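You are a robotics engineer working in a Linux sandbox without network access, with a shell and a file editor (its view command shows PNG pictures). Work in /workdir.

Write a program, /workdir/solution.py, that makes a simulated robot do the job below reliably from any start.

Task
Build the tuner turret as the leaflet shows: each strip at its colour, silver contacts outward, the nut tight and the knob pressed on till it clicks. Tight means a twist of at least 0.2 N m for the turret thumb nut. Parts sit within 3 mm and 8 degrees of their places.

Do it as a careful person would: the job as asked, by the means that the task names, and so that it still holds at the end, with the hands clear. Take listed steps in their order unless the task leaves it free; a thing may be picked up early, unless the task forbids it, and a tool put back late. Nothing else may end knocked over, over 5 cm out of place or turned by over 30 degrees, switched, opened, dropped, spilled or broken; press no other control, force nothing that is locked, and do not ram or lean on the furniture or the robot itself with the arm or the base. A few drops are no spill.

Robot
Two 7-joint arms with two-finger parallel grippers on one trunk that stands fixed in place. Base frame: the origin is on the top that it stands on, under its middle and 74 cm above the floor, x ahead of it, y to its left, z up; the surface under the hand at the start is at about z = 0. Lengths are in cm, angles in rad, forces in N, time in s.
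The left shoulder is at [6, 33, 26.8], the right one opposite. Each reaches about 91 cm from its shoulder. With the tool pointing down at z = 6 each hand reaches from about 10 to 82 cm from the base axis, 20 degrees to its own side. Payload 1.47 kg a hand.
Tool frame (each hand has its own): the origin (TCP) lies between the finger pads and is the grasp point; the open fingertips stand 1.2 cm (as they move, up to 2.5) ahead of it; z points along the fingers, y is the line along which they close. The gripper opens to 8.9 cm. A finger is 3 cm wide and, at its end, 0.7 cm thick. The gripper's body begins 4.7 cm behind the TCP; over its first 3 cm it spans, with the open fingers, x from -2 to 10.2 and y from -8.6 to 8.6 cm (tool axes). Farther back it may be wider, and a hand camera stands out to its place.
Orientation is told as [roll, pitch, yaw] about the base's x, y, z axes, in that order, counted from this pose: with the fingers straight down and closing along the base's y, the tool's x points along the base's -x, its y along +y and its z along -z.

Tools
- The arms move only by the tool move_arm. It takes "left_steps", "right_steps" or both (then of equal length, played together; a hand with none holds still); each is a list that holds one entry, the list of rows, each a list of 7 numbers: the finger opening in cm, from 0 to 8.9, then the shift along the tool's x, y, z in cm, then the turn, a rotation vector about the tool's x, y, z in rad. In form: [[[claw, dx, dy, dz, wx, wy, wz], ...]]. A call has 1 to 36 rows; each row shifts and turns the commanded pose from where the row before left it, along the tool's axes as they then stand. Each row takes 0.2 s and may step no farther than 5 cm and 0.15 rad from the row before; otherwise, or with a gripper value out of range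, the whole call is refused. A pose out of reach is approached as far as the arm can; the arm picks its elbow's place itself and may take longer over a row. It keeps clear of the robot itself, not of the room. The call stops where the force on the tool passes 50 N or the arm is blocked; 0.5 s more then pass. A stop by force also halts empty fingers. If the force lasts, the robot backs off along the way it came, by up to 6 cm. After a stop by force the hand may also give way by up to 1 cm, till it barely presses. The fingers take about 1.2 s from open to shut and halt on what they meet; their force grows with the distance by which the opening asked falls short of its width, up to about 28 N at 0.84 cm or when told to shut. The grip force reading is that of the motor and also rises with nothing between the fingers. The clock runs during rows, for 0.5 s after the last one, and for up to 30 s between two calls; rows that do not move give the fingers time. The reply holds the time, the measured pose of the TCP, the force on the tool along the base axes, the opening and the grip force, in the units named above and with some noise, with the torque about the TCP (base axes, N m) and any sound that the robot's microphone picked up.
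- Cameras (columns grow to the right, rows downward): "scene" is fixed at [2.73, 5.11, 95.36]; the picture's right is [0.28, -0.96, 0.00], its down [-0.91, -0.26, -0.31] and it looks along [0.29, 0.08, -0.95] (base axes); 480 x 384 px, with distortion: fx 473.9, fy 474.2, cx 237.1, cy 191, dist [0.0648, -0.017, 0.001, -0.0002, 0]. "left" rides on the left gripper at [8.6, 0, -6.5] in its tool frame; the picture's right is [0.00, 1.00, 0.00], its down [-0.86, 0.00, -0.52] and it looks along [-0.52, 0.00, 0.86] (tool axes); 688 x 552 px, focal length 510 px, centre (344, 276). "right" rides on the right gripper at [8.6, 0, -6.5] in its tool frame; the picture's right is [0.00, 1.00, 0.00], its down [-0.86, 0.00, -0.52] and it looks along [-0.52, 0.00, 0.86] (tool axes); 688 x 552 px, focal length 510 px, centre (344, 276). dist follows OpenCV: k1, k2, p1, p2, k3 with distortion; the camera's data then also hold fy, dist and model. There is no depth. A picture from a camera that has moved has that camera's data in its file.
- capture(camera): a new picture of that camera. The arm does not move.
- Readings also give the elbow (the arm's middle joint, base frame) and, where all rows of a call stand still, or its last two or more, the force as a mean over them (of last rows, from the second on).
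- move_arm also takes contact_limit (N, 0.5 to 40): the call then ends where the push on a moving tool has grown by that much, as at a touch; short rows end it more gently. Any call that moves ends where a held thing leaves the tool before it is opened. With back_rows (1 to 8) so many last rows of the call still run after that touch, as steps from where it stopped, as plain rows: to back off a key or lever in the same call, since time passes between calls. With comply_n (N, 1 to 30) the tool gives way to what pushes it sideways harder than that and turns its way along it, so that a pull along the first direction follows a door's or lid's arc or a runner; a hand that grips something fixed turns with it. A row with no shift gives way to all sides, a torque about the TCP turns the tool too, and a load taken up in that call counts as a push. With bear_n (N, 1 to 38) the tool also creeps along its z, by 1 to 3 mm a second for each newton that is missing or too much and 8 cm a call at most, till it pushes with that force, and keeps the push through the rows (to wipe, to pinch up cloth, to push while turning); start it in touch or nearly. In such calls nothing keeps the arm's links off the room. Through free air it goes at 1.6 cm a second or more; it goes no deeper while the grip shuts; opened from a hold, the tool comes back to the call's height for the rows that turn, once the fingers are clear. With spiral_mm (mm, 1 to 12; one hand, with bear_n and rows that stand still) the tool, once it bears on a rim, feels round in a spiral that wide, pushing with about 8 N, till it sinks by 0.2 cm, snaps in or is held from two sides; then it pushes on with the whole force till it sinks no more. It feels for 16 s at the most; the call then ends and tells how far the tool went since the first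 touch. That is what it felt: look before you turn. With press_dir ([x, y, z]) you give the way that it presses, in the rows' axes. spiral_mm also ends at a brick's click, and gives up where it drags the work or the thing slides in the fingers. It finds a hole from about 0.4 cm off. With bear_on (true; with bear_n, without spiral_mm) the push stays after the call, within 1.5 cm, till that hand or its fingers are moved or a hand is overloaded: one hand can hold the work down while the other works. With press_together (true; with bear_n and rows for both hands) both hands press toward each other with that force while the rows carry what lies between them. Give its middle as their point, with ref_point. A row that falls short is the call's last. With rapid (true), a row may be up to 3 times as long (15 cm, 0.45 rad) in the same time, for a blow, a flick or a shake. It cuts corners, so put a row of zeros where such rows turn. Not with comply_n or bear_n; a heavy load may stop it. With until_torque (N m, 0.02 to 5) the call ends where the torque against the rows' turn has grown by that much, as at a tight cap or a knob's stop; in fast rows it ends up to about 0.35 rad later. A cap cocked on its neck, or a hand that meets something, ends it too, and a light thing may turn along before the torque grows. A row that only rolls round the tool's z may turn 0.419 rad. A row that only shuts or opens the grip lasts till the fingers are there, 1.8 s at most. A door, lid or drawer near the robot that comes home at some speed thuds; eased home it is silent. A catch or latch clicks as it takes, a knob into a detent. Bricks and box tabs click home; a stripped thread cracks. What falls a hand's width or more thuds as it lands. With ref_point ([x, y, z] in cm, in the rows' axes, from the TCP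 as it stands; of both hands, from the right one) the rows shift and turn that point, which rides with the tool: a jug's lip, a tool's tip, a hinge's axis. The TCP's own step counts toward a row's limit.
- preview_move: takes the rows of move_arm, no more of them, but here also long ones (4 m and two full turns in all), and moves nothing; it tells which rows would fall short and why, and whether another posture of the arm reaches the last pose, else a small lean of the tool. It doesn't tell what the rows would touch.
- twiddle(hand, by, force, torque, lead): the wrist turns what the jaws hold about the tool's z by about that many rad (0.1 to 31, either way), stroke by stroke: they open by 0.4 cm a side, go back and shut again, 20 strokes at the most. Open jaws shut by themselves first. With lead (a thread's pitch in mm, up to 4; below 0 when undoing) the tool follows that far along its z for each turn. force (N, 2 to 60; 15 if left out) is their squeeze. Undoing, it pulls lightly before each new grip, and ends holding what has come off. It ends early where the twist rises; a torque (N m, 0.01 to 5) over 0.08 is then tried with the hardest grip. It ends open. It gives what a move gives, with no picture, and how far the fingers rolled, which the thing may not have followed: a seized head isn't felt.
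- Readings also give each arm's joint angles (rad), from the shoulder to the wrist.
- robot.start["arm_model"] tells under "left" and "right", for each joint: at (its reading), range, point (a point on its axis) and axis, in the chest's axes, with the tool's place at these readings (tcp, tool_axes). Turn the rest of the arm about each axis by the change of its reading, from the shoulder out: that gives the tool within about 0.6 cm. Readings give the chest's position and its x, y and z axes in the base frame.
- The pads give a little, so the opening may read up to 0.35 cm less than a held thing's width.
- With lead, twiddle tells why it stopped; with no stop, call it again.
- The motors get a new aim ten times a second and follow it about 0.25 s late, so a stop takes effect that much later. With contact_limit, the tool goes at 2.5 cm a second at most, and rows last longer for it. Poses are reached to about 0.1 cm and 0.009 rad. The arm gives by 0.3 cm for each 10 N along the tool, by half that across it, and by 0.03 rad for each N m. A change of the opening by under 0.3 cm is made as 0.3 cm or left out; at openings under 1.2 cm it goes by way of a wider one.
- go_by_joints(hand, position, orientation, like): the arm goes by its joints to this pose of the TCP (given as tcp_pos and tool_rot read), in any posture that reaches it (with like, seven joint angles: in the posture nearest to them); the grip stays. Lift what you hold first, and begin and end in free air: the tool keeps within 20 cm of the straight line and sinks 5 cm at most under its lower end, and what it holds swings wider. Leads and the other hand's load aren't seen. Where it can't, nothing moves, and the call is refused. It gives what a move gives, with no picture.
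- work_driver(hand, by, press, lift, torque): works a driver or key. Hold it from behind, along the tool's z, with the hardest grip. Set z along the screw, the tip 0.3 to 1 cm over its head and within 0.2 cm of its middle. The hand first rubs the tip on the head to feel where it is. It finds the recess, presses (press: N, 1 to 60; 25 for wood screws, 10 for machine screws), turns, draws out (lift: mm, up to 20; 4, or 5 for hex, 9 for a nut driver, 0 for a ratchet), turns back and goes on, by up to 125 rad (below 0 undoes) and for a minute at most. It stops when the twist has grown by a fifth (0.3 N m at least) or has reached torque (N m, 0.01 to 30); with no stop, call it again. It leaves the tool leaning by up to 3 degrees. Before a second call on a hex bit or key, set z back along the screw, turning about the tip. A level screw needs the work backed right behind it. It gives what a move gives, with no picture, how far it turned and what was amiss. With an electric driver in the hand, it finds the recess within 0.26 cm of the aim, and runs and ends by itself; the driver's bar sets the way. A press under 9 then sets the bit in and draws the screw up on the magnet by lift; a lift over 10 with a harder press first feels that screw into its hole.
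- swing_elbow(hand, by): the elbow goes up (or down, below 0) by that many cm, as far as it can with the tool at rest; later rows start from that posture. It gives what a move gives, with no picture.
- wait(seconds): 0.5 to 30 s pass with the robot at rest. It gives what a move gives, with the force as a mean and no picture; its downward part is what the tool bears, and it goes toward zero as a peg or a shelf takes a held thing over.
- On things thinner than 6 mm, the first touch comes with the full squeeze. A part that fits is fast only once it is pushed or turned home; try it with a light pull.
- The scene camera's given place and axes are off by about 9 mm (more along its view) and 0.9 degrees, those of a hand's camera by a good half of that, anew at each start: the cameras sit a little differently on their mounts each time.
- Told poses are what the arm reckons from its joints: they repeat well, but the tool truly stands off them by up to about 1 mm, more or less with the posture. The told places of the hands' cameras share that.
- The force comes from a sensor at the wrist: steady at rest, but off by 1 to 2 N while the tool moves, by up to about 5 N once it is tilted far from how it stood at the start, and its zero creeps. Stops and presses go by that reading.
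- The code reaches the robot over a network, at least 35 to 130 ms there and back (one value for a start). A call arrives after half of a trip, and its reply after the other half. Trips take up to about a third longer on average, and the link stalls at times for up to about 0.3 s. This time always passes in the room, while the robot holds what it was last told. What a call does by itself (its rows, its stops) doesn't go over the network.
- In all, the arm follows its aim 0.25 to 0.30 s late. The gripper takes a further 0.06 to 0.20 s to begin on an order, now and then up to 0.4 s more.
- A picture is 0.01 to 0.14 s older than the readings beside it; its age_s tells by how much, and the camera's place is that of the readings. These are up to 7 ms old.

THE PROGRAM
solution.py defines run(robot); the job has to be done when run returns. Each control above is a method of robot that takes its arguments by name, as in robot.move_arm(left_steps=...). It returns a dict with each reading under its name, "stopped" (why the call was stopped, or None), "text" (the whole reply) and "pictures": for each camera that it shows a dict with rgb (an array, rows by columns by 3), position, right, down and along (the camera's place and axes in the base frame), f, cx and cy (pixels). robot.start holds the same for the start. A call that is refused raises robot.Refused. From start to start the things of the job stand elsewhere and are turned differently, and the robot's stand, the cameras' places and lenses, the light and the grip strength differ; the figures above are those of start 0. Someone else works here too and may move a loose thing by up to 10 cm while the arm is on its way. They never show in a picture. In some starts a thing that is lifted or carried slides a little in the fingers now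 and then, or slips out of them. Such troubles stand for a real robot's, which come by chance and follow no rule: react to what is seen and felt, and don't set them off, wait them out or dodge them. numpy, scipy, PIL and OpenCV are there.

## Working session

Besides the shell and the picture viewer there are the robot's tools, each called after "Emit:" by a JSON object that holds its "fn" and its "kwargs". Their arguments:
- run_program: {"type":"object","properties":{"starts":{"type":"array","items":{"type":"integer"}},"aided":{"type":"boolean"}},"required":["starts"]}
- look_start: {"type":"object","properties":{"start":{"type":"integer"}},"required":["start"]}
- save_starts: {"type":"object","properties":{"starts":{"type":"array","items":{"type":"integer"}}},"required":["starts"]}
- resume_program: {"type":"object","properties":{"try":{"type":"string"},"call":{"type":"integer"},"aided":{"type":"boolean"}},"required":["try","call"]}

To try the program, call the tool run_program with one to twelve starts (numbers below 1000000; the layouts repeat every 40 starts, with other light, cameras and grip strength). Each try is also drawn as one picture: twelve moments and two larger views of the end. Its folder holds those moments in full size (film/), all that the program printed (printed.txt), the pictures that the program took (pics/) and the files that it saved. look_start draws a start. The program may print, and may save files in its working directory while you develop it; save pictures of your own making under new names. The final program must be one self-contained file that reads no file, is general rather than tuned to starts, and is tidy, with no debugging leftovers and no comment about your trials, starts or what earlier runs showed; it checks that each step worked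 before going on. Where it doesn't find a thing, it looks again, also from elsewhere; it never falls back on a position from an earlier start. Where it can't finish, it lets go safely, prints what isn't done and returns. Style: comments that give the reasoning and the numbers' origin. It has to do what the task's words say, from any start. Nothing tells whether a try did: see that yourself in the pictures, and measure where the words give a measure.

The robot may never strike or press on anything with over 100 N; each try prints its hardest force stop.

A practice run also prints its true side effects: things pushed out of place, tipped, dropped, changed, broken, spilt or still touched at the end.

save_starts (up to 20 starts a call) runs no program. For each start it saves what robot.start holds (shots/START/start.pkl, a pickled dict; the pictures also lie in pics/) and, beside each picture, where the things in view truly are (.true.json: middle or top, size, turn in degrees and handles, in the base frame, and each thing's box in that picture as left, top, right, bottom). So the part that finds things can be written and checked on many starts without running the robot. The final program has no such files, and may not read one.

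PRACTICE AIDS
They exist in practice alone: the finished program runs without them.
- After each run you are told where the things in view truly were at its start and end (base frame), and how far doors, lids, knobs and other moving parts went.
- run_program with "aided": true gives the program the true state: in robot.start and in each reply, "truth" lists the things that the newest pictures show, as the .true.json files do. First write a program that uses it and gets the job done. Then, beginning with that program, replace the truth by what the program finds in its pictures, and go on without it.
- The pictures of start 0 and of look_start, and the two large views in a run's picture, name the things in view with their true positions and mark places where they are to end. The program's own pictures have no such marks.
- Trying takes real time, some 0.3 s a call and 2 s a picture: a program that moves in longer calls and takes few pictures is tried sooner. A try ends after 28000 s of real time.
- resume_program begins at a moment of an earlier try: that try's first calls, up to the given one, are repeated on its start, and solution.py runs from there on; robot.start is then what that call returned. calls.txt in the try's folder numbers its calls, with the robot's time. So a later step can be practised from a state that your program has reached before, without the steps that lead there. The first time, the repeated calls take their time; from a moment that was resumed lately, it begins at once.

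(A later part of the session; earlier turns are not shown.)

```bash
cd /workdir && sed -n 1,330p src/g_task.py
```

```text
# ---------------------------------------------------------------------------------------------
# The job.
# ---------------------------------------------------------------------------------------------

FINGER = 2.5                # the fingertips stand this far ahead of the TCP when nearly shut
CARRY = TRAVEL_FLOOR + 0.5  # height of a carried thing's underside
SLOT_RADIUS = 3.3           # from the spindle to the middle of a seated strip's head
YAWS = np.arange(12) * PI / 6
# Close to its own column an arm only gets there with the hand leaning.
PITCHES = ((0.0,), (-0.17, 0.17), (-0.3, 0.3), (-0.45, 0.45), (-0.6, 0.6))
# Before they are screwed or pressed home, these two rest higher than their seats.
REST = {NUT: 14.0, KNOB: 14.95}
TIGHT = 0.27                # N m; the task asks for 0.2, and the pads slip on the nut at about 0.33


def grasp_pose(thing, place, yaw, pitch):
    """The tool pose that holds the thing at this place.

    A leaning finger, 3 cm wide, dips one corner; the low parts are taken near that corner."""
    R = tool_axes(yaw, pitch)
    x = np.clip(-3 * pitch, -0.9, 0.9) if isinstance(thing, Part) else 0.0
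    return place + (thing.tips + (1.5 - abs(x)) * abs(np.sin(pitch))) * UP - R @ [x, 0, FINGER], R


def approach(thing, yaw, pitch):
    """The way to a thing on the bench, for 1 cm up: along the fingers, which gets under the mast's beam.
    Only a strip has to leave its socket straight up."""
    along = tool_axes(yaw, pitch)[:, 2]
    return along / along[2] if isinstance(thing, Part) else UP


def way_down(place, way_up=UP):
    """Places on a straight line from carrying height to this one."""
    return [place + height * way_up for height in np.linspace(CARRY - place[2], 0, 4)]


def descent(thing, place, yaw, pitch, way_up=UP):
    return [grasp_pose(thing, point, yaw, pitch) for point in way_down(place, way_up)]


class Hold:
    """How a thing sits in a hand: its underside and its axes in the tool's frame."""

    def __init__(self, thing, hand, tool, frame):
        self.thing, self.hand = thing, hand
        self.offset, self.axes = (frame[0] - tool[0]) @ tool[1], tool[1].T @ frame[1]

    def tool_pose(self, place, yaw):
        R = turn(2, yaw) @ self.axes.T
        return place - R @ self.offset, R

    def underside(self, tool):
        return tool[0] + tool[1] @ self.offset

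    def balls(self):
        points = np.vstack([circle(self.thing.radius, z, 4)[0] for z in np.arange(0.4, self.thing.height, 2)])
        return np.c_[self.offset + points @ self.axes.T, np.full(len(points), 0.4)]


class Job:
    def __init__(self, robot):
        self.rig = Rig(robot)
        self.strips = [Strip(slot) for slot in range(12)]
        self.drum = self.block = None       # x, y and yaw
        self.sockets = None                 # the one that each strip stands in
        self.drums = {}                     # the drum as each calibrated arm reckons it, up to 0.2 cm apart
        self.views = []                     # of the whole bench
        self.done = []

    # ----- Getting to know the bench -----

    def look_at(self, target, distance, yaws, slant, hands=None):
        """A picture of `target` toward one of these yaws, or None if no hand gets there."""
        rig = self.rig
        stop = rig.travel((rig.stops(hands or self.drums or HANDS,
                                     {(yaw, spin): [look_pose(target, distance, yaw, slant, spin)]
                                      for yaw in yaws for spin in spins}, 8.9, cost=spins[-1])
                           for spins in ((0.0,), (-0.8, 0.8), (-1.6, 1.6), (-2.6, 2.6))), 8.9)
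        return stop and rig.look(stop.hand)

    def more_views(self):
        """Yields pictures of the bench piece by piece, for a thing that hasn't been found yet."""
        for x in (22, 6, 38):
            for y in self.rig.wall - np.array([46, 68, 24]):
                view = self.look_at(np.array([x, y, 0]), 40, YAWS, 0.25)
                if view:
                    yield view

    def find(self, name, finder):
        """What the finder makes of the pictures of the bench; more are taken until it succeeds."""
        for extra in chain([[]], ([view] for view in self.more_views())):
            self.views += extra
            found = finder(self.views)
            if found is not None:
                return found
        raise Trouble(f"the {name} wasn't found")

    def prepare(self):
        rig = self.rig
        wall = find_wall(rig.view("left", rig.robot.start["pictures"]["left"]))
        rig.wall = wall or SHOULDER["left"][1] + 15         # while unseen, as close as the arm allows
        tag("survey")
        for hand, y in (("right", -12), ("right", 14), ("left", min(rig.wall - 20, 48))):
            view = self.look_at(np.array([26, y, 0]), 48, (0.5, -0.5, 0, PI / 2, -PI / 2), 0.0, [hand])
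            self.views += [view] if view else []
        rig.wall = wall or self.find("wall", lambda views: find_wall(views[-1]))
        self.drum = self.find("drum", find_drum)
        leaflets = find_leaflets(*bench_map(self.views))
        if leaflets:
            rig.solids = {f"leaflet {k}": solid for k, solid in enumerate(leaflets)}
        # Other jobs stand to the right, with a leaflet each and a picture tube 20 cm tall.
        rig.solids["neighbours"] = Solid(self.drum[:2] + [40, -100], LEAFLET_TOP, half=(46, 50))
        tag("cal")
        for hand in HANDS:
            self.calibrate(hand)
        if not self.drums:
            raise Trouble("no camera made out the drum")
        rig.solids.update(spindle=Solid(self.drum, SPINDLE_TOP, radius=0.3, gap=0.0), drum=Solid(self.drum, 9.7, radius=4.5),
                          base=Solid(self.drum, 1.4, half=(6.8, 6.8), yaw=self.drum[2]))
        self.block = self.find("block of strips", lambda views: find_block(views, rig.wall))
        tag("block")
        self.read_block()

    def calibrate(self, hand):
        """Looks at the drum from all round, with the tool upright as it will be at work."""
        rig, views = self.rig, []
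        stops = rig.stops([hand], {k: [(at_height(self.drum, 21.5) + 2 * heading(yaw), tool_axes(yaw))]
                                   for k, yaw in enumerate(YAWS)}, 6.0)
        sides = np.unique([stop.choice for stop in stops if stop.cost < AWKWARD])
        for count in (4, 3) if len(sides) >= 4 else ():
            for side in sides[np.linspace(4 - count, len(sides), count, endpoint=False).astype(int)]:
                if rig.travel([[stop for stop in stops if stop.choice == side]], 6.0):
                    views.append(rig.look(hand))
            # A view from straight above tells a shift of the camera from a tilt.
            if rig.travel([rig.stops([hand], {(yaw, side): [look_pose(at_height(self.drum, 0) + side * heading(yaw + PI / 2), 30, yaw)]
                                              for yaw in YAWS[sides] for side in (-5, 5)}, 6.0)], 6.0):
                views.append(rig.look(hand))
            drum, support = calibrate(views, self.drum) if len(views) >= 4 else (None, 0)
            if support > 0.5:
                self.drum = self.drums[hand] = drum
                return

    def read_block(self):
        """Looks at the strips twice, from their front or back, so that no glare falsifies a colour."""
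        sides = self.block[2] + np.array([0, PI])
        looks = (self.look_at(at_height(self.block, 5), 30, sides + offset, CAMERA_TILT) for offset in (0.25, -0.25, 0.0, 0.4, -0.4))
        views = list(islice(filter(None, looks), 2))
        if not views:
            raise Trouble("the strips can't be seen from close by")
        block = np.mean([align_block(view, self.block) for view in views], 0)
        block, self.sockets = read_block(views, block)
        self.place_block(block)

    def place_block(self, block):
        self.block = block
        self.rig.solids["block"] = Solid(block, HEAD_TOP, half=BLOCK_HALF, yaw=block[2])
        for strip, socket in zip(self.strips, self.sockets):
            strip.place = at_height(block, HEAD_TOP - strip.height) + turn(2, block[2]) @ SOCKETS[socket]
            strip.yaw = block[2]

    def follow_block(self, strip):
        """Looks for the block anew, with this strip and the later ones still in it."""
        for distance, slant in ((40, 0.2), (50, 0.0)):
            view = self.look_at(at_height(self.block, 3), distance, YAWS, slant)
            block = view and find_block([view], self.rig.wall, self.sockets[strip.slot:], self.block[2])
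            if block is not None:
                self.place_block(block)
                return

    def search(self, part, views):
        """Finds a part in these pictures, else round its last place, else anywhere on the bench."""
        last = part.place
        gone = [place for other in PARTS[:PARTS.index(part)] for place in other.misses + [other.place]]    # old pictures show them

        def doubt(place):
            # The job's parts are laid out within 33 cm of the drum; a part that was moved is within 10 of where it was.
            astray = abs(place[1] - self.drum[1]) - 33 if last is None else norm(place - last[:2]) - 12
            return np.clip(0.03 * astray, 0, 0.3) + 0.3 * sum(norm(place - spot[:2]) < 1.5 for spot in part.misses + gone)

        nearby = (self.look_at(last, 36, YAWS[k:k + 4], 0.3) for k in (0, 4, 8) if last is not None)
        best = -1, None, None
        for batch in chain([views], ([view] for view in chain(nearby, self.more_views()) if view)):
            for view in batch:
                for score, place in spot_part(view, part):
                    if score - doubt(place) > best[0]:
                        best = score - doubt(place), at_height(place, 0), view
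            if best[0] > 0.62:
                break
        log("search", part.name, best[:2])
        if best[0] < 0.3:
            raise Trouble(f"the {part.name} wasn't found")
        _, part.place, part.view = best

    # ----- Taking a thing -----

    def seats(self, thing):
        """Where the thing belongs, and the yaws at which it may be put there."""
        if isinstance(thing, Strip):
            angle = self.drum[2] + SLOT_ANGLES[thing.slot]
            return at_height(self.drum, thing.seat) + SLOT_RADIUS * heading(angle), [angle]
        return at_height(self.drum, thing.seat), YAWS

    def grasps(self, thing, hands, goal, goal_yaws):
        """Yields tiers of stops over the thing from which it can be taken and brought to `goal`."""
        rig, strip = self.rig, isinstance(thing, Strip)
        # A strip fits between its neighbours only when it is held by its flanks.
        turns = (PI, 0.0) if strip else YAWS
        crowding = {angle: 0.0 if strip else 20 * clutter(thing.view, thing, angle) for angle in turns}
        for pitches in PITCHES:
            tier = []
            for hand, pitch in product(hands, pitches):
                starts = rig.stops([hand], {angle: descent(thing, thing.place, thing.yaw + angle, pitch,
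                                                           approach(thing, angle, pitch)) for angle in turns},
                                   thing.width + 1.8, cost=3 * abs(pitch))
                ends = rig.stops([hand] if starts else [],
                                 {angle: descent(thing, goal, goal_yaws[0] + angle, pitch) for angle in turns}, thing.width + 1)
                for start in starts:
                    onward = [end for end in ends if end.choice == start.choice or not strip]
                    if onward:
                        costs = toil(start.posture, np.array([end.posture for end in onward])) + [end.cost for end in onward]
                        tier.append(start._replace(cost=start.cost + costs.min() - 1 + crowding[start.choice],
                                                   choice=(thing.yaw + start.choice, pitch)))
            yield tier

    def locate(self, thing, view):
        """Corrects the thing's place by a close look."""
        if isinstance(thing, Strip):
            place = find_head(view, thing.place, thing.yaw)
        else:
            place = find_part(view, thing, thing.place)
        if place is None:
            thing.misses.append(thing.place)
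            raise Setback(f"the {thing.name} isn't where it was")
        thing.place = at_height(place, thing.place[2])
        compare(thing)

    def take(self, thing, stop):
        """Takes the thing from this stop above it."""
        rig, hand = self.rig, stop.hand
        log("take", thing.name, hand, stop.choice, thing.place)
        rig.way_up = approach(thing, *stop.choice)
        heights = (9.5,) if isinstance(thing, Strip) else (CARRY, 6.0)
        for height in heights if hand in self.drums else ():
            rig.glide(hand, *grasp_pose(thing, thing.place + height * rig.way_up, *stop.choice))
            self.locate(thing, rig.look(hand))
        tool = grasp_pose(thing, thing.place, *stop.choice)
        return self.seize(thing, (thing.place, turn(2, thing.yaw)), stop, tool, 2.5)

    def seize(self, thing, frame, stop, tool, feel):
        """Goes down to the pose `tool`, the last `feel` cm gently, and lifts the thing whose place and axes are `frame`."""
        rig, hand = self.rig, stop.hand
        rig.glide(hand, tool[0] + feel * rig.way_up, tool[1], claw=max(rig.claw[hand], thing.width + 1.0))
        rig.glide(hand, *tool, step=0.5, contact_limit=6)
        if norm(rig.pose(hand)[0] - tool[0]) > 0.3:
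            rig.shunned.append(stop)
            raise Setback(f"the fingers met something over the {thing.name}")
        hold = Hold(thing, hand, rig.aim[hand], frame)
        if abs(rig.grip(hand, 0.0) - thing.width) > 0.3:
            raise Setback(f"the fingers missed the {thing.name}")
        rig.holds[hand] = hold
        rig.rise(hand)
        return hold

    def fetch(self, thing):
        """Takes the thing with a hand that can also fit it."""
        rig, claw = self.rig, thing.width + 1.8
        stop = rig.travel(self.grasps(thing, self.drums, *self.seats(thing)), claw)
        if stop:
            return self.take(thing, stop)
        if isinstance(thing, Part):
            # Either hand may first bring it out to a free spot in the middle, where both get at it.
            spot, view = self.free_spot(), self.look_at(thing.place, 28, YAWS, 0.35)
            if view:
                self.locate(thing, view)
                stop = rig.travel(self.grasps(thing, HANDS, spot, YAWS), claw)
            if stop:
                self.put_down(self.take(thing, stop), spot, YAWS)
                raise Setback(f"the {thing.name} has to be taken anew")
        raise Trouble(f"no arm reaches the {thing.name}")

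    # ----- Putting it somewhere -----

    def carry(self, hold, place, yaws):
        """Brings the thing over a place; returns the yaw at which it got there, or None."""
        rig = self.rig
        stop = rig.travel([rig.stops([hold.hand], {yaw: [hold.tool_pose(point, yaw) for point in way_down(place)] for yaw in yaws})])
        return stop and stop.choice

    def sink(self, hold, place, yaw, slack):
        """Lowers the thing to a place, feeling for the hole where it sticks; tells whether it got there."""
        rig, hand = self.rig, hold.hand
        rig.glide(hand, *hold.tool_pose(place - 0.3 * UP, yaw), step=0.3, contact_limit=5)
        for feel in ({}, {"spiral_mm": 3}, {"spiral_mm": 3}, None):
            there = hold.underside(rig.pose(hand))[2] < place[2] + slack
            if there or feel is None:
                return there
            rig.rows(hand, [[0.0, *STILL]] * 3, bear_n=4, press_dir=(-hold.axes[:, 2]).tolist(), **feel)

    def let_go(self, hold):
        self.rig.holds.pop(hold.hand, None)
        self.rig.grip(hold.hand, hold.thing.width + 1.0)
        self.rig.rise(hold.hand)

    def free_spot(self):
        """A place near the middle of the bench with 6 cm of bare bench round it, well off anything tall."""
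        free = cv2.distanceTransform(bench_map(self.views)[0].astype(np.uint8), cv2.DIST_L2, 5) * MAP_STEP > 6
        for solid in self.rig.solids.values():
            free &= solid.distance(MAP + 3 * UP) > 9 if solid.top > 3 else True
        if not free.any():
            raise Trouble("there is no free spot on the bench")
        return MAP[free][norm(MAP[free] - [30, 5, 0]).argmin()]

    def put_back(self, hold):
        if isinstance(hold.thing, Strip):
            self.put_down(hold, hold.thing.place, [hold.thing.yaw])
        else:
            self.put_down(hold, self.free_spot(), YAWS)

    def put_down(self, hold, place, yaws):
        """Sets a thing on the bench or a strip into a socket."""
        rig, strip = self.rig, isinstance(hold.thing, Strip)
        yaw = self.carry(hold, place, yaws)
        if yaw is None:
            raise Trouble(f"the {hold.thing.name} can't be put down")
        rig.glide(hold.hand, *hold.tool_pose(place + 3.5 * UP, yaw))
        self.sink(hold, place, yaw, 1.2 if strip else 1.0)
        self.let_go(hold)
        hold.thing.place, hold.thing.yaw = place, yaw if strip else 0.0

    def insert(self, hold):
```

```bash
cd /workdir && sed -n 330,620p src/g_task.py
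```

```text
    def insert(self, hold):
        """Puts a strip into its slot or a part on the spindle."""
        rig, thing, hand = self.rig, hold.thing, hold.hand
        seat, yaws = self.seats(thing)
        # A strip is let go 1.4 cm early, before the fingers meet its neighbours' heads, and slides home.
        rim, gap, depth = (DRUM_TOP, 3.5, thing.seat + 1.7) if isinstance(thing, Strip) else (
            SPINDLE_TOP, 0.6, REST.get(thing, thing.seat))
        yaw = self.carry(hold, seat, yaws)
        for _ in range(0 if yaw is None else 3):
            # Looking at the drum from the very posture of the fitting takes out the arm's own error.
            view = rig.look(hand)
            compare(thing, hold, rig.pose(hand))
            place = seat + at_height(sight_drum(view, self.drums[hand]) - self.drum[:2], 0)
            rig.glide(hand, *hold.tool_pose(at_height(place, rim + gap), yaw), step=1.5)
            try:
                home = self.sink(hold, at_height(place, depth), yaw, 0.7)
            except Slip as slip:
                if slip.place[2] > rim - 0.8:
                    raise
                home = True                 # once in the slot or on the spindle, it can only slide down
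            if home:
                tool = rig.pose(hand)
                self.let_go(hold)
                return tool
            rig.rise(hand)
        self.put_back(hold)
        raise Setback(f"the {thing.name} didn't go into place")

    def fit(self, thing):
        rig = self.rig
        if isinstance(thing, Part):
            self.search(thing, self.views)
        for _ in range(8):
            try:
                hold = self.fetch(thing)
                tool = self.insert(hold)
                if thing is STAR:
                    self.true_star(hold.hand, tool)
                elif isinstance(thing, Strip):
                    self.check_strip(thing, hold.hand, tool)
                return
            except Setback as setback:
                reason = setback
                log("SETBACK", setback, getattr(setback, "place", ""))
            self.back_off(thing)
            slipped = isinstance(reason, Slip)
            if isinstance(thing, Part):
                thing.place = at_height(reason.place, 0) if slipped else thing.place
                self.search(thing, [rig.look(rig.busy)])
                continue
            near = reason.place if slipped else thing.place
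            if not slipped:
                self.follow_block(thing)
            self.regain(thing, near)
            if norm(thing.place - self.seats(thing)[0]) < 0.5:      # it fell into its own slot
                return
        raise Trouble(reason)

    def back_off(self, thing):
        rig = self.rig
        if rig.claw[rig.busy] < thing.width + 1:
            rig.grip(rig.busy, thing.width + 1.0)
        rig.rise(rig.busy)

    # ----- A strip that has gone astray -----

    def nooks(self, strip):
        """In detail, the solids that it may lie on or lean against, and the holes that it may stand in."""
        block, R = self.block, turn(2, self.block[2])
        solids = list(dict(self.rig.solids, block=Solid(block, BLOCK_TOP, half=BLOCK_HALF, yaw=block[2]),
                           drum=Solid(self.drum, DRUM_TOP, radius=4.4), mast=Solid((0, 0), 7, radius=5)).values())
        solids += [Solid(SHOULDER[hand], top, radius) for hand in HANDS for top, radius in ((11, 5.2), (1.2, 7))]
        holes = []
        for other, socket in zip(self.strips, self.sockets):
            seat, (yaw,) = self.seats(other)
            if other.slot < strip.slot:
                solids.append(Solid(seat, seat[2] + other.height, half=(0.6, 0.6), yaw=yaw))
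            else:
                holes.append(Hole(seat, yaw, DRUM_TOP))
            if other.slot > strip.slot:
                solids.append(Solid(other.place, HEAD_TOP, half=(0.6, 0.6), yaw=other.yaw))
            else:
                place = at_height(block, HEAD_TOP - other.height) + R @ SOCKETS[socket]
                holes += [Hole(place, block[2], BLOCK_TOP), Hole(place + 2 * SHAFT * R[:, 0], block[2] + PI, BLOCK_TOP)]
        return solids, holes

    def seek(self, strip, near, solids, holes):
        """Looks for it from three sides, then closer at what seems to be it; if in vain, farther afield."""
        around = [near + 22 * heading(yaw) for yaw in YAWS[::2]]
        for target in [near] + [place for place in around if place[0] > -8 and place[1] < self.rig.wall - 3] + [near]:
            for distance, reach, yaws in ((40, 18, YAWS), (30, 3, YAWS + PI / 3)):
                target = at_height(target, 2)
                views = list(filter(None, (self.look_at(target, distance, yaws[k:k + 3], 0.4) for k in (0, 4, 8))))
                if not views:
                    break
                sighting = find_strip(views, strip, target, reach, solids, holes)
                target = sighting.pose
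            else:
                if sighting.score > 1.3:
                    return sighting
        raise Trouble(f"the {strip.name} wasn't found")

    def stray_grasps(self, strip, middle, R, solids):
        """Yields tiers of stops over a strip that lies or leans. It can be stood up if it is taken by its head
        with the fingers pointing toward its foot; else it has to be laid out in the open first."""
        rig, standing, laying = self.rig, [], []
        for tool, grip, lack, skew in strip_grips(middle, R, solids):
            along, width = tool[1][:, 2], STRIP_GRIPS[grip][2]
            lean, slant = np.arccos(np.clip([-along[2], -along @ R[:, 2]], -1, 1))
            camera_under = R[:, 2] @ tool[1][:, 0] < 0
            if grip < 2 and not skew and slant < (0.85 if camera_under else 1.35):
                standing.append((lean ** 2 + slant ** 2 + lack, strip, (middle - 3.4 * R[:, 2], R), tool))
            elif abs(slant - PI / 2) < 0.9:
                up = np.cross(R[:, 2], np.cross(R[:, 2], along)) / np.sin(slant)
                under = min(-0.6, ((tool[0] - middle + finger_points(width) @ tool[1].T) @ up).min())
                frame = middle + under * up, np.c_[R[:, 2], np.cross(up, R[:, 2]), up]
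                laying.append((lean ** 2 + lack + 2 * skew + 0.1 * grip - under / 2, Thing(strip.name, 1.2, 3.4, width, 0, 0), frame, tool))
        laying.sort(key=lambda way: way[0])
        for ways in [standing] + [laying[k:k + 10] for k in range(0, len(laying), 10)]:
            tier = []
            for cost, thing, frame, (place, axes) in ways:
                poses = [(place + height * UP, axes) for height in np.linspace(CARRY, 0, 4)]
                cost += AWKWARD * sum(norm(stop.pose[0] - poses[0][0]) < 0.8 for stop in rig.shunned)
                tier += [stop._replace(choice=(thing, frame, poses[-1]))
                         for stop in rig.stops(HANDS, {0: poses}, thing.width + 1.0, cost, solids=solids)]
            yield tier

    def regain(self, strip, near):
        """Finds the strip and sees to it that it stands upright, where it can be taken as from its socket."""
        rig, (solids, holes) = self.rig, self.nooks(strip)
        for _ in range(8):
            sighting = self.seek(strip, near, solids, holes)
            near, R = sighting.pose[:3], strip_axes(sighting.pose, sighting.side)
            compare_stray(strip, sighting)
            if R[2, 2] > 0.99:
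                strip.place, strip.yaw = near - 3.4 * UP, np.arctan2(R[1, 0], R[0, 0])
                return
            stop = rig.travel(self.stray_grasps(strip, near, R, solids), 1.7)
            if stop is None:
                raise Trouble(f"the fingers can't get at the {strip.name}")
            thing, frame, tool = stop.choice
            log("stray", stop.hand, "stand" if thing is strip else "lay", thing.width, round(stop.cost, 1), tool[0], tool_angles(tool[1]))
            try:
                self.put_down(self.seize(thing, frame, stop, tool, 8.0), self.free_spot(), YAWS)
                if thing is strip:
                    return
                near = thing.place
            except Setback as setback:
                log("SETBACK stray", setback, getattr(setback, "place", ""))
                rig.shunned.append(stop)
                near = setback.place if isinstance(setback, Slip) else near
                self.back_off(thing)
        raise Trouble(f"the {strip.name} can't be stood up")

    # ----- Finishing touches -----

    def check_strip(self, strip, hand, tool):
        """Looks whether the strip, let go from the pose `tool`, slid home, and pushes it there if not."""
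        rig, (seat, (yaw,)) = self.rig, self.seats(strip)
        rig.swivel(hand, 0.4)               # else the spindle may hide the head
        view = rig.look(hand)
        lift = head_lift(view, seat + at_height(sight_drum(view, self.drums[hand]) - self.drum[:2], 0), yaw)
        log("lift", lift)
        if lift < 0.35:
            return
        # Shut fingertips that lean meet the head at its edge, 0.6 cm off its middle.
        along = tool[1][:, 2]
        home = seat + (strip.height + 0.6 * norm(along[:2]) / -along[2]) * UP - FINGER * along
        rig.grip(hand, 0.0)
        rig.glide(hand, home + 3 * UP, tool[1])
        rig.glide(hand, home - 0.1 * UP, step=0.3, contact_limit=10)
        stuck = rig.pose(hand)[0][2] > home[2] + 0.25
        rig.rise(hand)
        if stuck:
            raise Trouble(f"the {strip.name} doesn't go all the way into its slot")

    def true_star(self, hand, tool):
        """Turns the star till its teeth point at the strips. Its hub has flats, so any grip turns it a
        little, but not one from the pose `tool` in which it was let go."""
        rig, seat = self.rig, at_height(self.drums[hand], STAR.seat)
        for _ in range(4):
            pose, support = fit_star(rig.look(hand), seat)
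            off = wrap(pose[2] - self.drum[2], PI / 6)
            log("star", support, np.degrees(off))
            if abs(off) < 0.05:
                return
            rig.glide(hand, tool[0] + 2 * UP, tool[1])
            rig.glide(hand, tool[0] + 0.05 * UP, step=0.5, contact_limit=6)
            rig.grip(hand, 0.0)
            tool = seat + turn(2, -off) @ (tool[0] - seat), turn(2, -off) @ tool[1]
            rig.glide(hand, tool[0] + 0.05 * UP, tool[1])
            rig.grip(hand, STAR.width + 1.0)
            rig.rise(hand)
        raise Trouble("the detent star doesn't stay in line with the strips")

    def over_spindle(self, thing, height, claw, rolls):
        """Brings an upright hand over the spindle, with room to go down to the thing at `height` and to
        roll by one of `rolls`. Returns the hand, its yaw, that roll and the spindle's place."""
        rig, place = self.rig, at_height(self.drum, height)
        stop = rig.travel((rig.stops(self.drums, {(yaw, roll): descent(thing, place, yaw, 0.0) for yaw in YAWS}, claw, k, roll)
                           for k, roll in enumerate(rolls)), claw)
        if stop is None:
            raise Trouble(f"no hand gets straight over the {thing.name}")
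        return stop.hand, *stop.choice, sight_drum(rig.look(stop.hand), self.drums[stop.hand])

    def tighten(self):
        """Runs the nut down its six turns with a light grip, then pulls it tight with the hardest."""
        rig, claw, height = self.rig, NUT.width + 1.2, REST[NUT]
        hand, yaw, roll, centre = self.over_spindle(NUT, NUT.seat, claw, (2.4, 1.2))
        wanted, firm, seated = TIGHT, 0, False
        for _ in range(int(55 / roll) + 10):
            rig.glide(hand, *grasp_pose(NUT, at_height(centre, height), yaw, 0.0), claw=claw, step=1.0)
            if not seated:
                seated = rig.call("twiddle", hand=hand, by=roll, force=15, torque=0.08, lead=1.25)["stopped"]
                rig.aim[hand] = rig.pose(hand)
                height = max(NUT.seat, height - 0.125 * roll / (2 * PI))
                continue
            rig.grip(hand, 0.0)
            # The torque is counted from the grip's own, so it has to be reached three times.
            if rig.rows(hand, [[0.0, 0, 0, 0, 0, 0, 0.05]] * 20, until_torque=wanted)["stopped"]:
                firm += 1
            else:
                wanted, seated = max(0.23, wanted - 0.02), firm > 0
            rig.grip(hand, claw)
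            if firm == 3:
                break
        rig.rise(hand)
        if firm < 3:
            raise Trouble("the thumb nut didn't get tight")

    def press_knob(self):
        """Presses on the middle of the knob with the fingers shut, harder each time, until it clicks."""
        rig = self.rig
        hand, _, _, centre = self.over_spindle(KNOB, KNOB.seat + KNOB.height - KNOB.tips, 0.0, (0.0,))
        rig.glide(hand, at_height(centre, KNOB.seat + KNOB.height - 0.3 + FINGER), step=0.2, contact_limit=4)
        clicked = any("heard: snap" in rig.rows(hand, [[0.0, *STILL]] * 15, bear_n=force)["text"] for force in (28, 33, 38))
        rig.rise(hand)
        if not clicked:
            raise Trouble("the knob didn't click")

    def build(self):
        """The leaflet's steps: the strips by their numbers, then the stack on the spindle."""
        self.prepare()
        for thing in self.strips + PARTS:
            tag(thing.name)
            self.fit(thing)
            if thing is NUT:
                self.tighten()
            if thing is KNOB:
                self.press_knob()
            self.done.append(thing)
            self.rig.shunned.clear()

    def withdraw(self):
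        """Puts down what a hand still holds, and takes the arms out of the way."""
        rig = self.rig
        for hold in list(rig.holds.values()):
            try:
                self.put_back(hold)
            except Trouble:                 # then straight down, onto whatever is there
                place = rig.aim[hold.hand][0] - hold.underside(rig.aim[hold.hand])[2] * UP
                rig.holds.pop(hold.hand, None)
                rig.glide(hold.hand, place, step=0.5, contact_limit=4)
                self.let_go(hold)
        for hand in HANDS:
            rig.rise(hand)
            rig.park(hand)


def run(robot):
    job = Job(robot)
    try:
        job.build()
    except Trouble as trouble:
        print(f"Stopped: {trouble}. Not done:", ", ".join(thing.name for thing in job.strips + PARTS if thing not in job.done))
    try:
        job.withdraw()
    except Trouble as trouble:
        print(f"The arms aren't put away: {trouble}.")
```

```bash
cd /workdir && cat dev/hooks.py dev/build.py dev/x_drop.py dev/x_stand.py dev/rep.sh dev/sub.py dev/S.py; cat /tmp/b.py; cat /tmp/d.py
```

```text
import pickle
np.set_printoptions(precision=2,suppress=True,linewidth=220)
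_N=[0]; _LOG=open('log.txt','w'); TAG=['']; TRUTH={}
def log(*a): print(*a,file=_LOG,flush=True)
def keep(rig,hand,reply):
    _N[0]+=1; pic=dict(reply['pictures'][hand]); name=f'v{_N[0]:03d}_{hand}_{TAG[0]}'
    for t in reply.get('truth') or []: TRUTH[t['name']]=t
    cv2.imwrite(name+'.png',pic.pop('rgb')[:,:,::-1])
    pickle.dump(dict(pic=pic,tcp=rig.pose(hand)[0],hand=hand,opening=rig.opening(hand),truth=reply.get('truth'),mount=rig.lens[hand].mount.copy(),gain=rig.lens[hand].gain.copy(),q=rig.joints(hand),hold=(rig.holds[hand].offset,rig.holds[hand].axes) if hand in rig.holds else None),open(name+'.pkl','wb'))
    log('picture',name)
_call=Rig.call
def _logged(self,control,**k):
    try: o=_call(self,control,**k)
    except Setback:
        log('LOST in',control,self.now['time_s'],self.now['stopped'],[l[:160] for l in self.now['text'].split('\n') if 'heard' in l]); raise
    extra=[l[:160] for l in o['text'].split('\n') if not any(l.startswith(x) for x in('time_s','left_','right_','chest','left joints','right joints','head','stops so'))]
    h=k.get('hand') or ('left' if 'left_steps' in k else 'right')
    if control!='wait' and (control!='go_by_joints' or extra):
        log(f"  {control} {h} t={o['time_s']} p={o[h+'_tcp_pos']} F={o[h+'_ft_force']} o={o[h+'_opening']}",{a:b for a,b in k.items() if 'steps' not in a and a not in('press_dir','like','orientation','hand')} or '',extra or '')
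    for hand,hold in self.holds.items():
        t=truth_of(hold.thing,{t['name']:t for t in o.get('truth') or []})
        if t:
            tool=self.pose(hand); A=tool[1]@hold.axes; e=(np.array(t['centre'])-hold.underside(tool)-A[:,2]*t['size'][2]/2)@tool[1]
            dt=t['tilt']-np.degrees(np.arccos(np.clip(A[2,2],-1,1)))
            if norm(e-getattr(hold,'_e',0))>0.25 or abs(dt-getattr(hold,'_t',0))>3:
                log('SLID',hold.thing.name,o['time_s'],control,e,'dtilt',round(dt),t['centre'],'open',o[hand+'_opening']); hold._e=e; hold._t=dt
    if any('leant' in l for l in extra): print('LEANT',o['time_s'],extra)
    return o
Rig.call=_logged
def tag(name): TAG[0]=name.replace(' strip','').split()[-1]; log('=====',name)
def compare(thing,hold=None,tool=None):
    key=thing.name.replace(' strip',' channel')
    for n,t in TRUTH.items():
        if n.startswith(key) or (key.split()[-1] in n and 'channel' not in key):
            if hold is None: mid=thing.place+UP*t['size'][2]/2; yaw=thing.yaw
            else: A=tool[1]@hold.axes; mid=hold.underside(tool)+A[:,2]*t['size'][2]/2; yaw=np.arctan2(A[1,0],A[0,0])
            e=np.array(t['centre'])-mid
            log('TRUTH',n,'held' if hold else 'lying','err',e if hold is None else e@tool[1],'tilt',t.get('tilt'),'dyaw',round(np.degrees(wrap(np.radians(t['yaw']-90)-yaw,PI/6)),1))

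def truth_of(thing,T):
    key=thing.name.replace(' strip',' channel')
    for n,t in T.items():
        if n.startswith(key) or (key.split()[-1] in n and 'channel' not in key): return t

def compare_stray(strip,s):
    t=truth_of(strip,TRUTH)
    log('STRAY',strip.name,'score',round(s.score,2),'side',s.side,'hole',bool(s.hole),s.pose,*(('err',s.pose[:3]-t['centre'],'tilt',round(np.degrees(s.pose[4])),t['tilt']) if t else ()))
"""python dev/build.py [extra.py ...]: joins src/*.py (and the extras) into solution.py"""
import glob,sys
parts=[open(f).read().strip('\n') for f in sorted(glob.glob('/workdir/src/*.py'))+sys.argv[1:]]
open('/workdir/solution.py','w').write('\n\n\n'.join(parts)+'\n')
def run(robot):
    job=Job(robot); rig=job.rig; job.prepare()
    rng=np.random.default_rng(int(abs(sum(robot.start['right_tcp_pos']))*100+job.block[0]*1000)); odd=rng.integers(3)
    rise=rig.rise; fetch=job.fetch
    def dropping(strip):
        job.fetch=fetch
        h=rng.choice([rng.uniform(5,17),17.6],p=[0.6,0.4])
        def part_rise(hand):
            rig.glide(hand,rig.aim[hand][0]+2*UP,step=1.0); rig.glide(hand,rig.aim[hand][0]+(h-2)*UP)
        rig.rise=part_rise
        try: hold=fetch(strip)
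        finally: rig.rise=rise
        hand=hold.hand; share=0
        if h>17.5:
            share=rng.uniform(0.1,1.0); go=rig.go
            def part_go(hand,goal,pose):
                way=rig.space(hand).route(rig.joints(hand),goal)
                if way is None: return False
                q=way[0]+(way[1]-way[0])*share
                return go(hand,q,tool_pose(hand,q))
            rig.go=part_go
            try: job.carry(hold,*job.seats(strip))
            finally: rig.go=go
        spot=hold.underside(rig.pose(hand)); del rig.holds[hand]
        rig.rows(hand,[[2.2,*(rng.normal(size=2)*0.15),0,*(rng.normal(size=3)*0.02)]])
        tag('drop'+STRIPS[strip.slot]); log('DROP',strip.name,'h',round(h,1),round(share,2),spot)
        raise Slip(strip,spot)
    pickle.dump(dict(block=job.block,sockets=job.sockets,drum=job.drum,wall=rig.wall),open('job.pkl','wb'))
    for strip in job.strips:
        tag(strip.name)
        if strip.slot%3==odd: job.fetch=dropping
        try: job.fit(strip); log('FITTED',strip.name,rig.now['time_s'])
        except Trouble as e:
            log('TROUBLE',e); print(strip.name,e)
            for hold in list(rig.holds.values()): del rig.holds[hold.hand]
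            rig.grip(rig.busy,3.0); rig.rise(rig.busy)
def run(robot):
    job=Job(robot); rig=job.rig; job.prepare()
    rng=np.random.default_rng(int(abs(sum(robot.start['right_tcp_pos']))*100+job.block[0]*1000))
    strip=job.strips[0]; solids,holes=job.nooks(strip); spot=job.free_spot()
    def T():
        t=truth_of(strip,{t['name']:t for t in rig.now['truth']}); return (t['tilt'],t['centre'][2]) if t else None
    lying=False
    for n in range(12):
        try:
            if not lying:
                hold=job.fetch(strip); yaw=job.carry(hold,spot,[rng.choice(YAWS)] ) 
                if yaw is None: yaw=job.carry(hold,spot,YAWS)
                p,R=hold.tool_pose(spot+0.5*UP,yaw); a=rng.uniform(0,7)
                rig.glide(hold.hand,p,rotation(0.15*heading(a))@R); job.let_go(hold)
            views=list(filter(None,(job.look_at(at_height(spot,2),30,YAWS[k:k+3],0.4) for k in (0,4,8))))
            s=find_strip(views,strip,at_height(spot,2),10,solids,[]); compare_stray(strip,s)
            R=strip_axes(s.pose,s.side)
            if R[2,2]>0.99: strip.place,strip.yaw=s.pose[:3]-3.4*UP,np.arctan2(R[1,0],R[0,0]); lying=False; continue
            tier=next(job.stray_grasps(strip,s.pose[:3],R,solids))
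            leans=sorted({round(float(np.arccos(-x.pose[1][2,2])),2) for x in tier})
            if not leans:
                stop=rig.travel(job.stray_grasps(strip,s.pose[:3],R,solids),1.7); thing,frame,tool=stop.choice
                job.put_down(job.seize(thing,frame,stop,tool,3.0),spot,[rng.choice(YAWS) for _ in range(3)]); lying=True; continue
            lean=rng.choice(leans); lying=True
            stop=rig.travel([[x for x in tier if abs(np.arccos(-x.pose[1][2,2])-lean)<0.02]],1.7)
            thing,frame,tool=stop.choice; bite=(s.pose[:3]+2.7*R[:,2]-tool[0])@tool[1]
            variant=rng.integers(3); head=f'RES side {s.side} lean {lean} bite {abs(bite[0]):.1f} {2.5-bite[2]:.2f} var {variant} {stop.hand}'
            try: hold=job.seize(thing,frame,stop,tool,3.0)
            except Setback as e: log(head,e,T()); job.back_off(strip); continue
            hand=hold.hand; rec=[T()]
            yaw=job.carry(hold,spot,YAWS)
            rig.glide(hand,*hold.tool_pose(spot+0.8*UP,yaw)); rec.append(T())
            if variant==0: rig.glide(hand,*hold.tool_pose(spot-0.3*UP,yaw),step=0.3,contact_limit=5)
            elif variant==1: rig.glide(hand,*hold.tool_pose(spot-0.3*UP,yaw),step=0.05,contact_limit=1.5)
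            else: rig.glide(hand,*hold.tool_pose(spot+0.02*UP,yaw),step=0.1)
            rec.append(T()); z=hold.underside(rig.pose(hand))[2]; rig.holds.pop(hand)
            rig.grip(hand,2.2); rec.append(T()); rig.call('wait',seconds=0.5); rec.append(T()); rig.rise(hand); rec.append(T())
            log(head,f'z {z:.2f}',rec)
            lying=rec[-1] is None or rec[-1][0]>10; strip.place,strip.yaw=spot,yaw
        except Setback as e:
            log('SETBACK',e); job.back_off(strip); lying=True
        except Trouble as e:
            log('TROUBLE',e); return
#!/bin/bash
# short report of runs
for d in "$@"; do echo "## $d $(cat $d/printed.txt | cut -c1-300 | tail -4)"; 
grep -h "SETBACK\|SLID\|LOST\|^refused\|no route\|stopped.*blocked\|^search\|^leg.*off \(0\.[3-9]\|[1-9]\)\|^lift \(0\.[3-9]\|[1-9]\)" $d/log.txt | grep -v "^search.*\(1\.0\|0\.[89]\)[0-9]*), arr" | cut -c1-200 | head -${N:-14}
echo "spirals $(grep -c spiral_mm $d/log.txt) legs $(grep -c '^leg' $d/log.txt) twiddles $(grep -c twiddle $d/log.txt) firm $(grep until_torque $d/log.txt | grep -c stopped)/$(grep -c until_torque $d/log.txt) snap $(grep -c snap $d/log.txt) thud $(grep -c thud $d/log.txt)"; done
def sub(p,*pairs):
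    p='/workdir/'+p; s=open(p).read()
    for a,b in pairs:
        assert s.count(a)==1,(p,s.count(a),a); s=s.replace(a,b)
    open(p,'w').write(s)
def cut(p,a,b,new):
    p='/workdir/'+p; s=open(p).read(); i=s.index(a); j=s.index(b,i) if b else len(s)
    open(p,'w').write(s[:i]+new+s[j:])
import glob as _g, pickle, sys
for _f in sorted(_g.glob('/workdir/src/*.py')): exec(compile(open(_f).read(),_f,'exec'))
np.set_printoptions(precision=2,suppress=True,linewidth=200)
def log(*a): pass
def start(s): return pickle.load(open(f'/workdir/shots/{s}/start.pkl','rb'))
def keep(*a): pass
def load(f,lens=None,own=True):
    f=sorted(_g.glob(f))[0]; d=pickle.load(open(f[:-4]+'.pkl','rb')); d['pic']['rgb']=cv2.imread(f[:-4]+'.png')[:,:,::-1]
    if lens is None:
        lens=Camera(); lens.gain=d['gain']
        if own: lens.mount=d['mount']
    v=View(d['pic'],d['tcp'],lens,d['opening']); v.truth={t['name']:t for t in d['truth'] or []}; v.hand=d['hand']; v.file=f; v.q=d['q']; v.hold=d.get('hold'); return v
def show(v,gam=0.8): return np.ascontiguousarray((255*np.clip(v.image[:,:,::-1]/230,0,1)**gam).astype(np.uint8))
def sheet(ims,cols,name='/workdir/viz/t.png',sc=1):
    ims=[cv2.resize(i,None,fx=sc,fy=sc,interpolation=cv2.INTER_AREA if sc<1 else cv2.INTER_CUBIC) for i in ims]
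    H=max(i.shape[0] for i in ims); W=max(i.shape[1] for i in ims)
    ims=[cv2.copyMakeBorder(i,0,H-i.shape[0],0,W-i.shape[1],0) for i in ims]
    while len(ims)%cols: ims.append(ims[0]*0)
    cv2.imwrite(name,np.vstack([np.hstack(ims[i:i+cols]) for i in range(0,len(ims),cols)]))
def old(f,lens):
    f=sorted(_g.glob(f))[0]; d=pickle.load(open(f,'rb')); v=View(d,d['tcp'],lens,d['open']); v.file=f; return v
def overlay(v,X,free=None,box=None,sc=3,gam=0.7,col=(0,255,0)):
    px=v.pixels(X); ok=v.shows(px)&(True if free is None else free); px=px[ok]
    if box is None:
        c=(px.min(0)+px.max(0))/2; h=(px.max(0)-px.min(0)).max()/2+12; box=(c[0],c[1],h)
    if sc>20: sc=sc/(2*box[2])
    n=int(round(2*box[2]*sc)); M=np.array([[sc,0,n/2-sc*box[0]],[0,sc,n/2-sc*box[1]]])
    im=cv2.warpAffine(show(v,gam),M,(n,n),flags=cv2.INTER_CUBIC)
    for p in px@M[:,:2].T+M[:,2]: cv2.circle(im,tuple(np.round(p*8).astype(int)),8,col,-1,cv2.LINE_AA,3)
    return im
def layout(s):
    L=pickle.load(open('/workdir/dev/layouts.pkl','rb'))[s%40]
    L['drum']=np.array([22. if L['drum'][0]<24.5 else 27.,round((L['wall']-48.7)/5)*5+3,PI]); return L
class Fake:
    class Refused(Exception): pass
    def __init__(s,k): s.start=start(k)
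def tag(*a): pass
def compare(*a): pass
GRID={c:(x,y) for x,row in zip((-5,0,5),(('purple','pink','green','brown'),('black','yellow','white','red'),('orange','grey','teal','blue'))) for y,c in zip((-6,-2,2,6),row)}
def offline(s):
    L=layout(s); job=Job(Fake(s%40)); rig=job.rig; rig.wall=L['wall']; job.drum=L['drum']; T=L['T']
    rig.solids=dict(n=Solid(job.drum[:2]+[40,-100],LEAFLET_TOP,half=(46,50)),spindle=Solid(job.drum,SPINDLE_TOP,radius=0.3,gap=0.0),drum=Solid(job.drum,9.7,radius=4.5))
    rig.claw={'left':3,'right':3}
    for hand in HANDS:
        st=rig.stops([hand],{k:[(at_height(job.drum,21.5)+2*heading(yaw),tool_axes(yaw))] for k,yaw in enumerate(YAWS)},6.0)
        if len({s.choice for s in st if s.cost<AWKWARD})>=4: job.drums[hand]=job.drum
    t=T['yellow channel strip']; yaw=np.radians(t['yaw']-90); c=np.array(t['centre'])-turn(2,yaw)@[*GRID['yellow'],3.4]; job.block=np.r_[c[:2],yaw]
    rig.solids['block']=Solid(c,HEAD_TOP,half=BLOCK_HALF,yaw=yaw)
    for th in job.strips:
        th.place=c+turn(2,yaw)@[*GRID[STRIPS[th.slot]],0]; th.yaw=yaw
        t=T.get(STRIPS[th.slot]+' channel strip'); assert t is None or norm(th.place[:2]-t['centre'][:2])<0.4,(th.name,th.place,t)
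    for th in PARTS:
        t=[t for n,t in T.items() if th.name.split()[-1] in n]; th.place=at_height(t[0]['centre'],0) if t else None
    return job
def compare_stray(*a): pass
exec(open('/tmp/drops.py').read())
import time,os
cache=pickle.load(open('/tmp/sight.pkl','rb'))
for d,c,fs,J in drops():
    if sys.argv[1:] and d[-2:]+c not in sys.argv[1:]: continue
    score,pose,side,hole=cache[d,c]; R=strip_axes(pose,side)
    if R[2,2]>0.99: continue
    s=int(d[-2:]); job=offline(s); rig=job.rig
    job.drum=J['drum']; job.sockets=J['sockets']; job.place_block(J['block'])
    rig.solids['base']=Solid(job.drum,1.4,half=(6.8,6.8),yaw=job.drum[2])
    strip=job.strips[STRIPS.index(c)]; solids,holes=job.nooks(strip)
    t0=time.time(); out=[]; stops=[]
    for n,tier in enumerate(job.stray_grasps(strip,pose[:3],R,solids)):
        stops+=tier
        if stops and min(s.cost for s in stops)<AWKWARD: break
    if stops:
        b=min(stops,key=lambda s:s.cost); thing,frame,tool=b.choice
        hold=Hold(thing,b.hand,tool,frame); rig.holds[b.hand]=hold
        spot=np.array([36,-5,0.])
        ends=rig.stops([b.hand],{yaw:[hold.tool_pose(p,yaw) for p in way_down(spot)] for yaw in YAWS},1.2); rig.holds.clear()
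        out.append(f"{'STAND' if thing is strip else 'lay'} {b.hand} cost {b.cost:.1f} w {thing.width} lean {np.degrees(np.arccos(-tool[1][2,2])):.0f} slant {np.degrees(np.arccos(-R[:,2]@tool[1][:,2])):.0f} roll {np.degrees(np.arcsin(tool[1][2,1])):.0f} ends {len({e.choice for e in ends})} {min([e.cost for e in ends],default=-1):.1f}")
    print(s,c,side,pose,'tier',n,' | '.join(out),f'{time.time()-t0:.1f}s',flush=True)
exec(open('/workdir/dev/S.py').read())
import time
for s in range(int(sys.argv[1]),40,2):
    job=offline(s); rig=job.rig
    job.sockets=[int(norm(SOCKETS[:,:2]-GRID[c]).argmin()) for c in STRIPS]; job.place_block(job.block)
    rig.solids['base']=Solid(job.drum,1.4,half=(6.8,6.8),yaw=job.drum[2])
    rig.solids['leaf']=Solid(job.drum[:2]+[35,0]+np.array([8,0]),LEAFLET_TOP,half=(15,22),lean=0.42,gap=1.0)
    out=[]
    for slot in (0,2,6):
        strip=job.strips[slot]; solids,holes=job.nooks(strip); holes=[h for h in holes if h.rim==BLOCK_TOP]
        for side in (0,1):
            pose=np.array([33,-10,0.6,-PI/2,PI/2]); R=strip_axes(pose,side); ok=set()
            for tool,grip,lack,skew in strip_grips(pose[:3],R,[Solid((33,-10),-1)]):
                slant=np.arccos(-tool[1][:,2]@R[:,2]); under=R[:,2]@tool[1][:,0]<0
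                if grip<2 and not skew and slant<(1.1 if under else 1.35):
                    hold=Hold(strip,None,tool,(pose[:3]-3.4*R[:,2],R))
                    ch={}
                    for k,h in enumerate(holes):
                        p,A=hold.tool_pose(h.place+1.2*UP,h.yaw)
                        if clearance(p+np.vstack([finger_points(1.2),finger_points(2.2)])@A.T,solids).min()>0.2:
                            ch[k]=[hold.tool_pose(q,h.yaw) for q in way_down(h.place+1.2*UP)]
                    for hand in HANDS:
                        if any(e.cost<AWKWARD for e in rig.stops([hand],ch,2.2,solids=solids)): ok.add(f"{hand[0].upper()}{np.degrees(slant):.0f}{'u' if under else ''}")
            out.append(','.join(sorted(ok)) or '---')
    print(s,job.block.round(1),' | '.join(out),flush=True)
```

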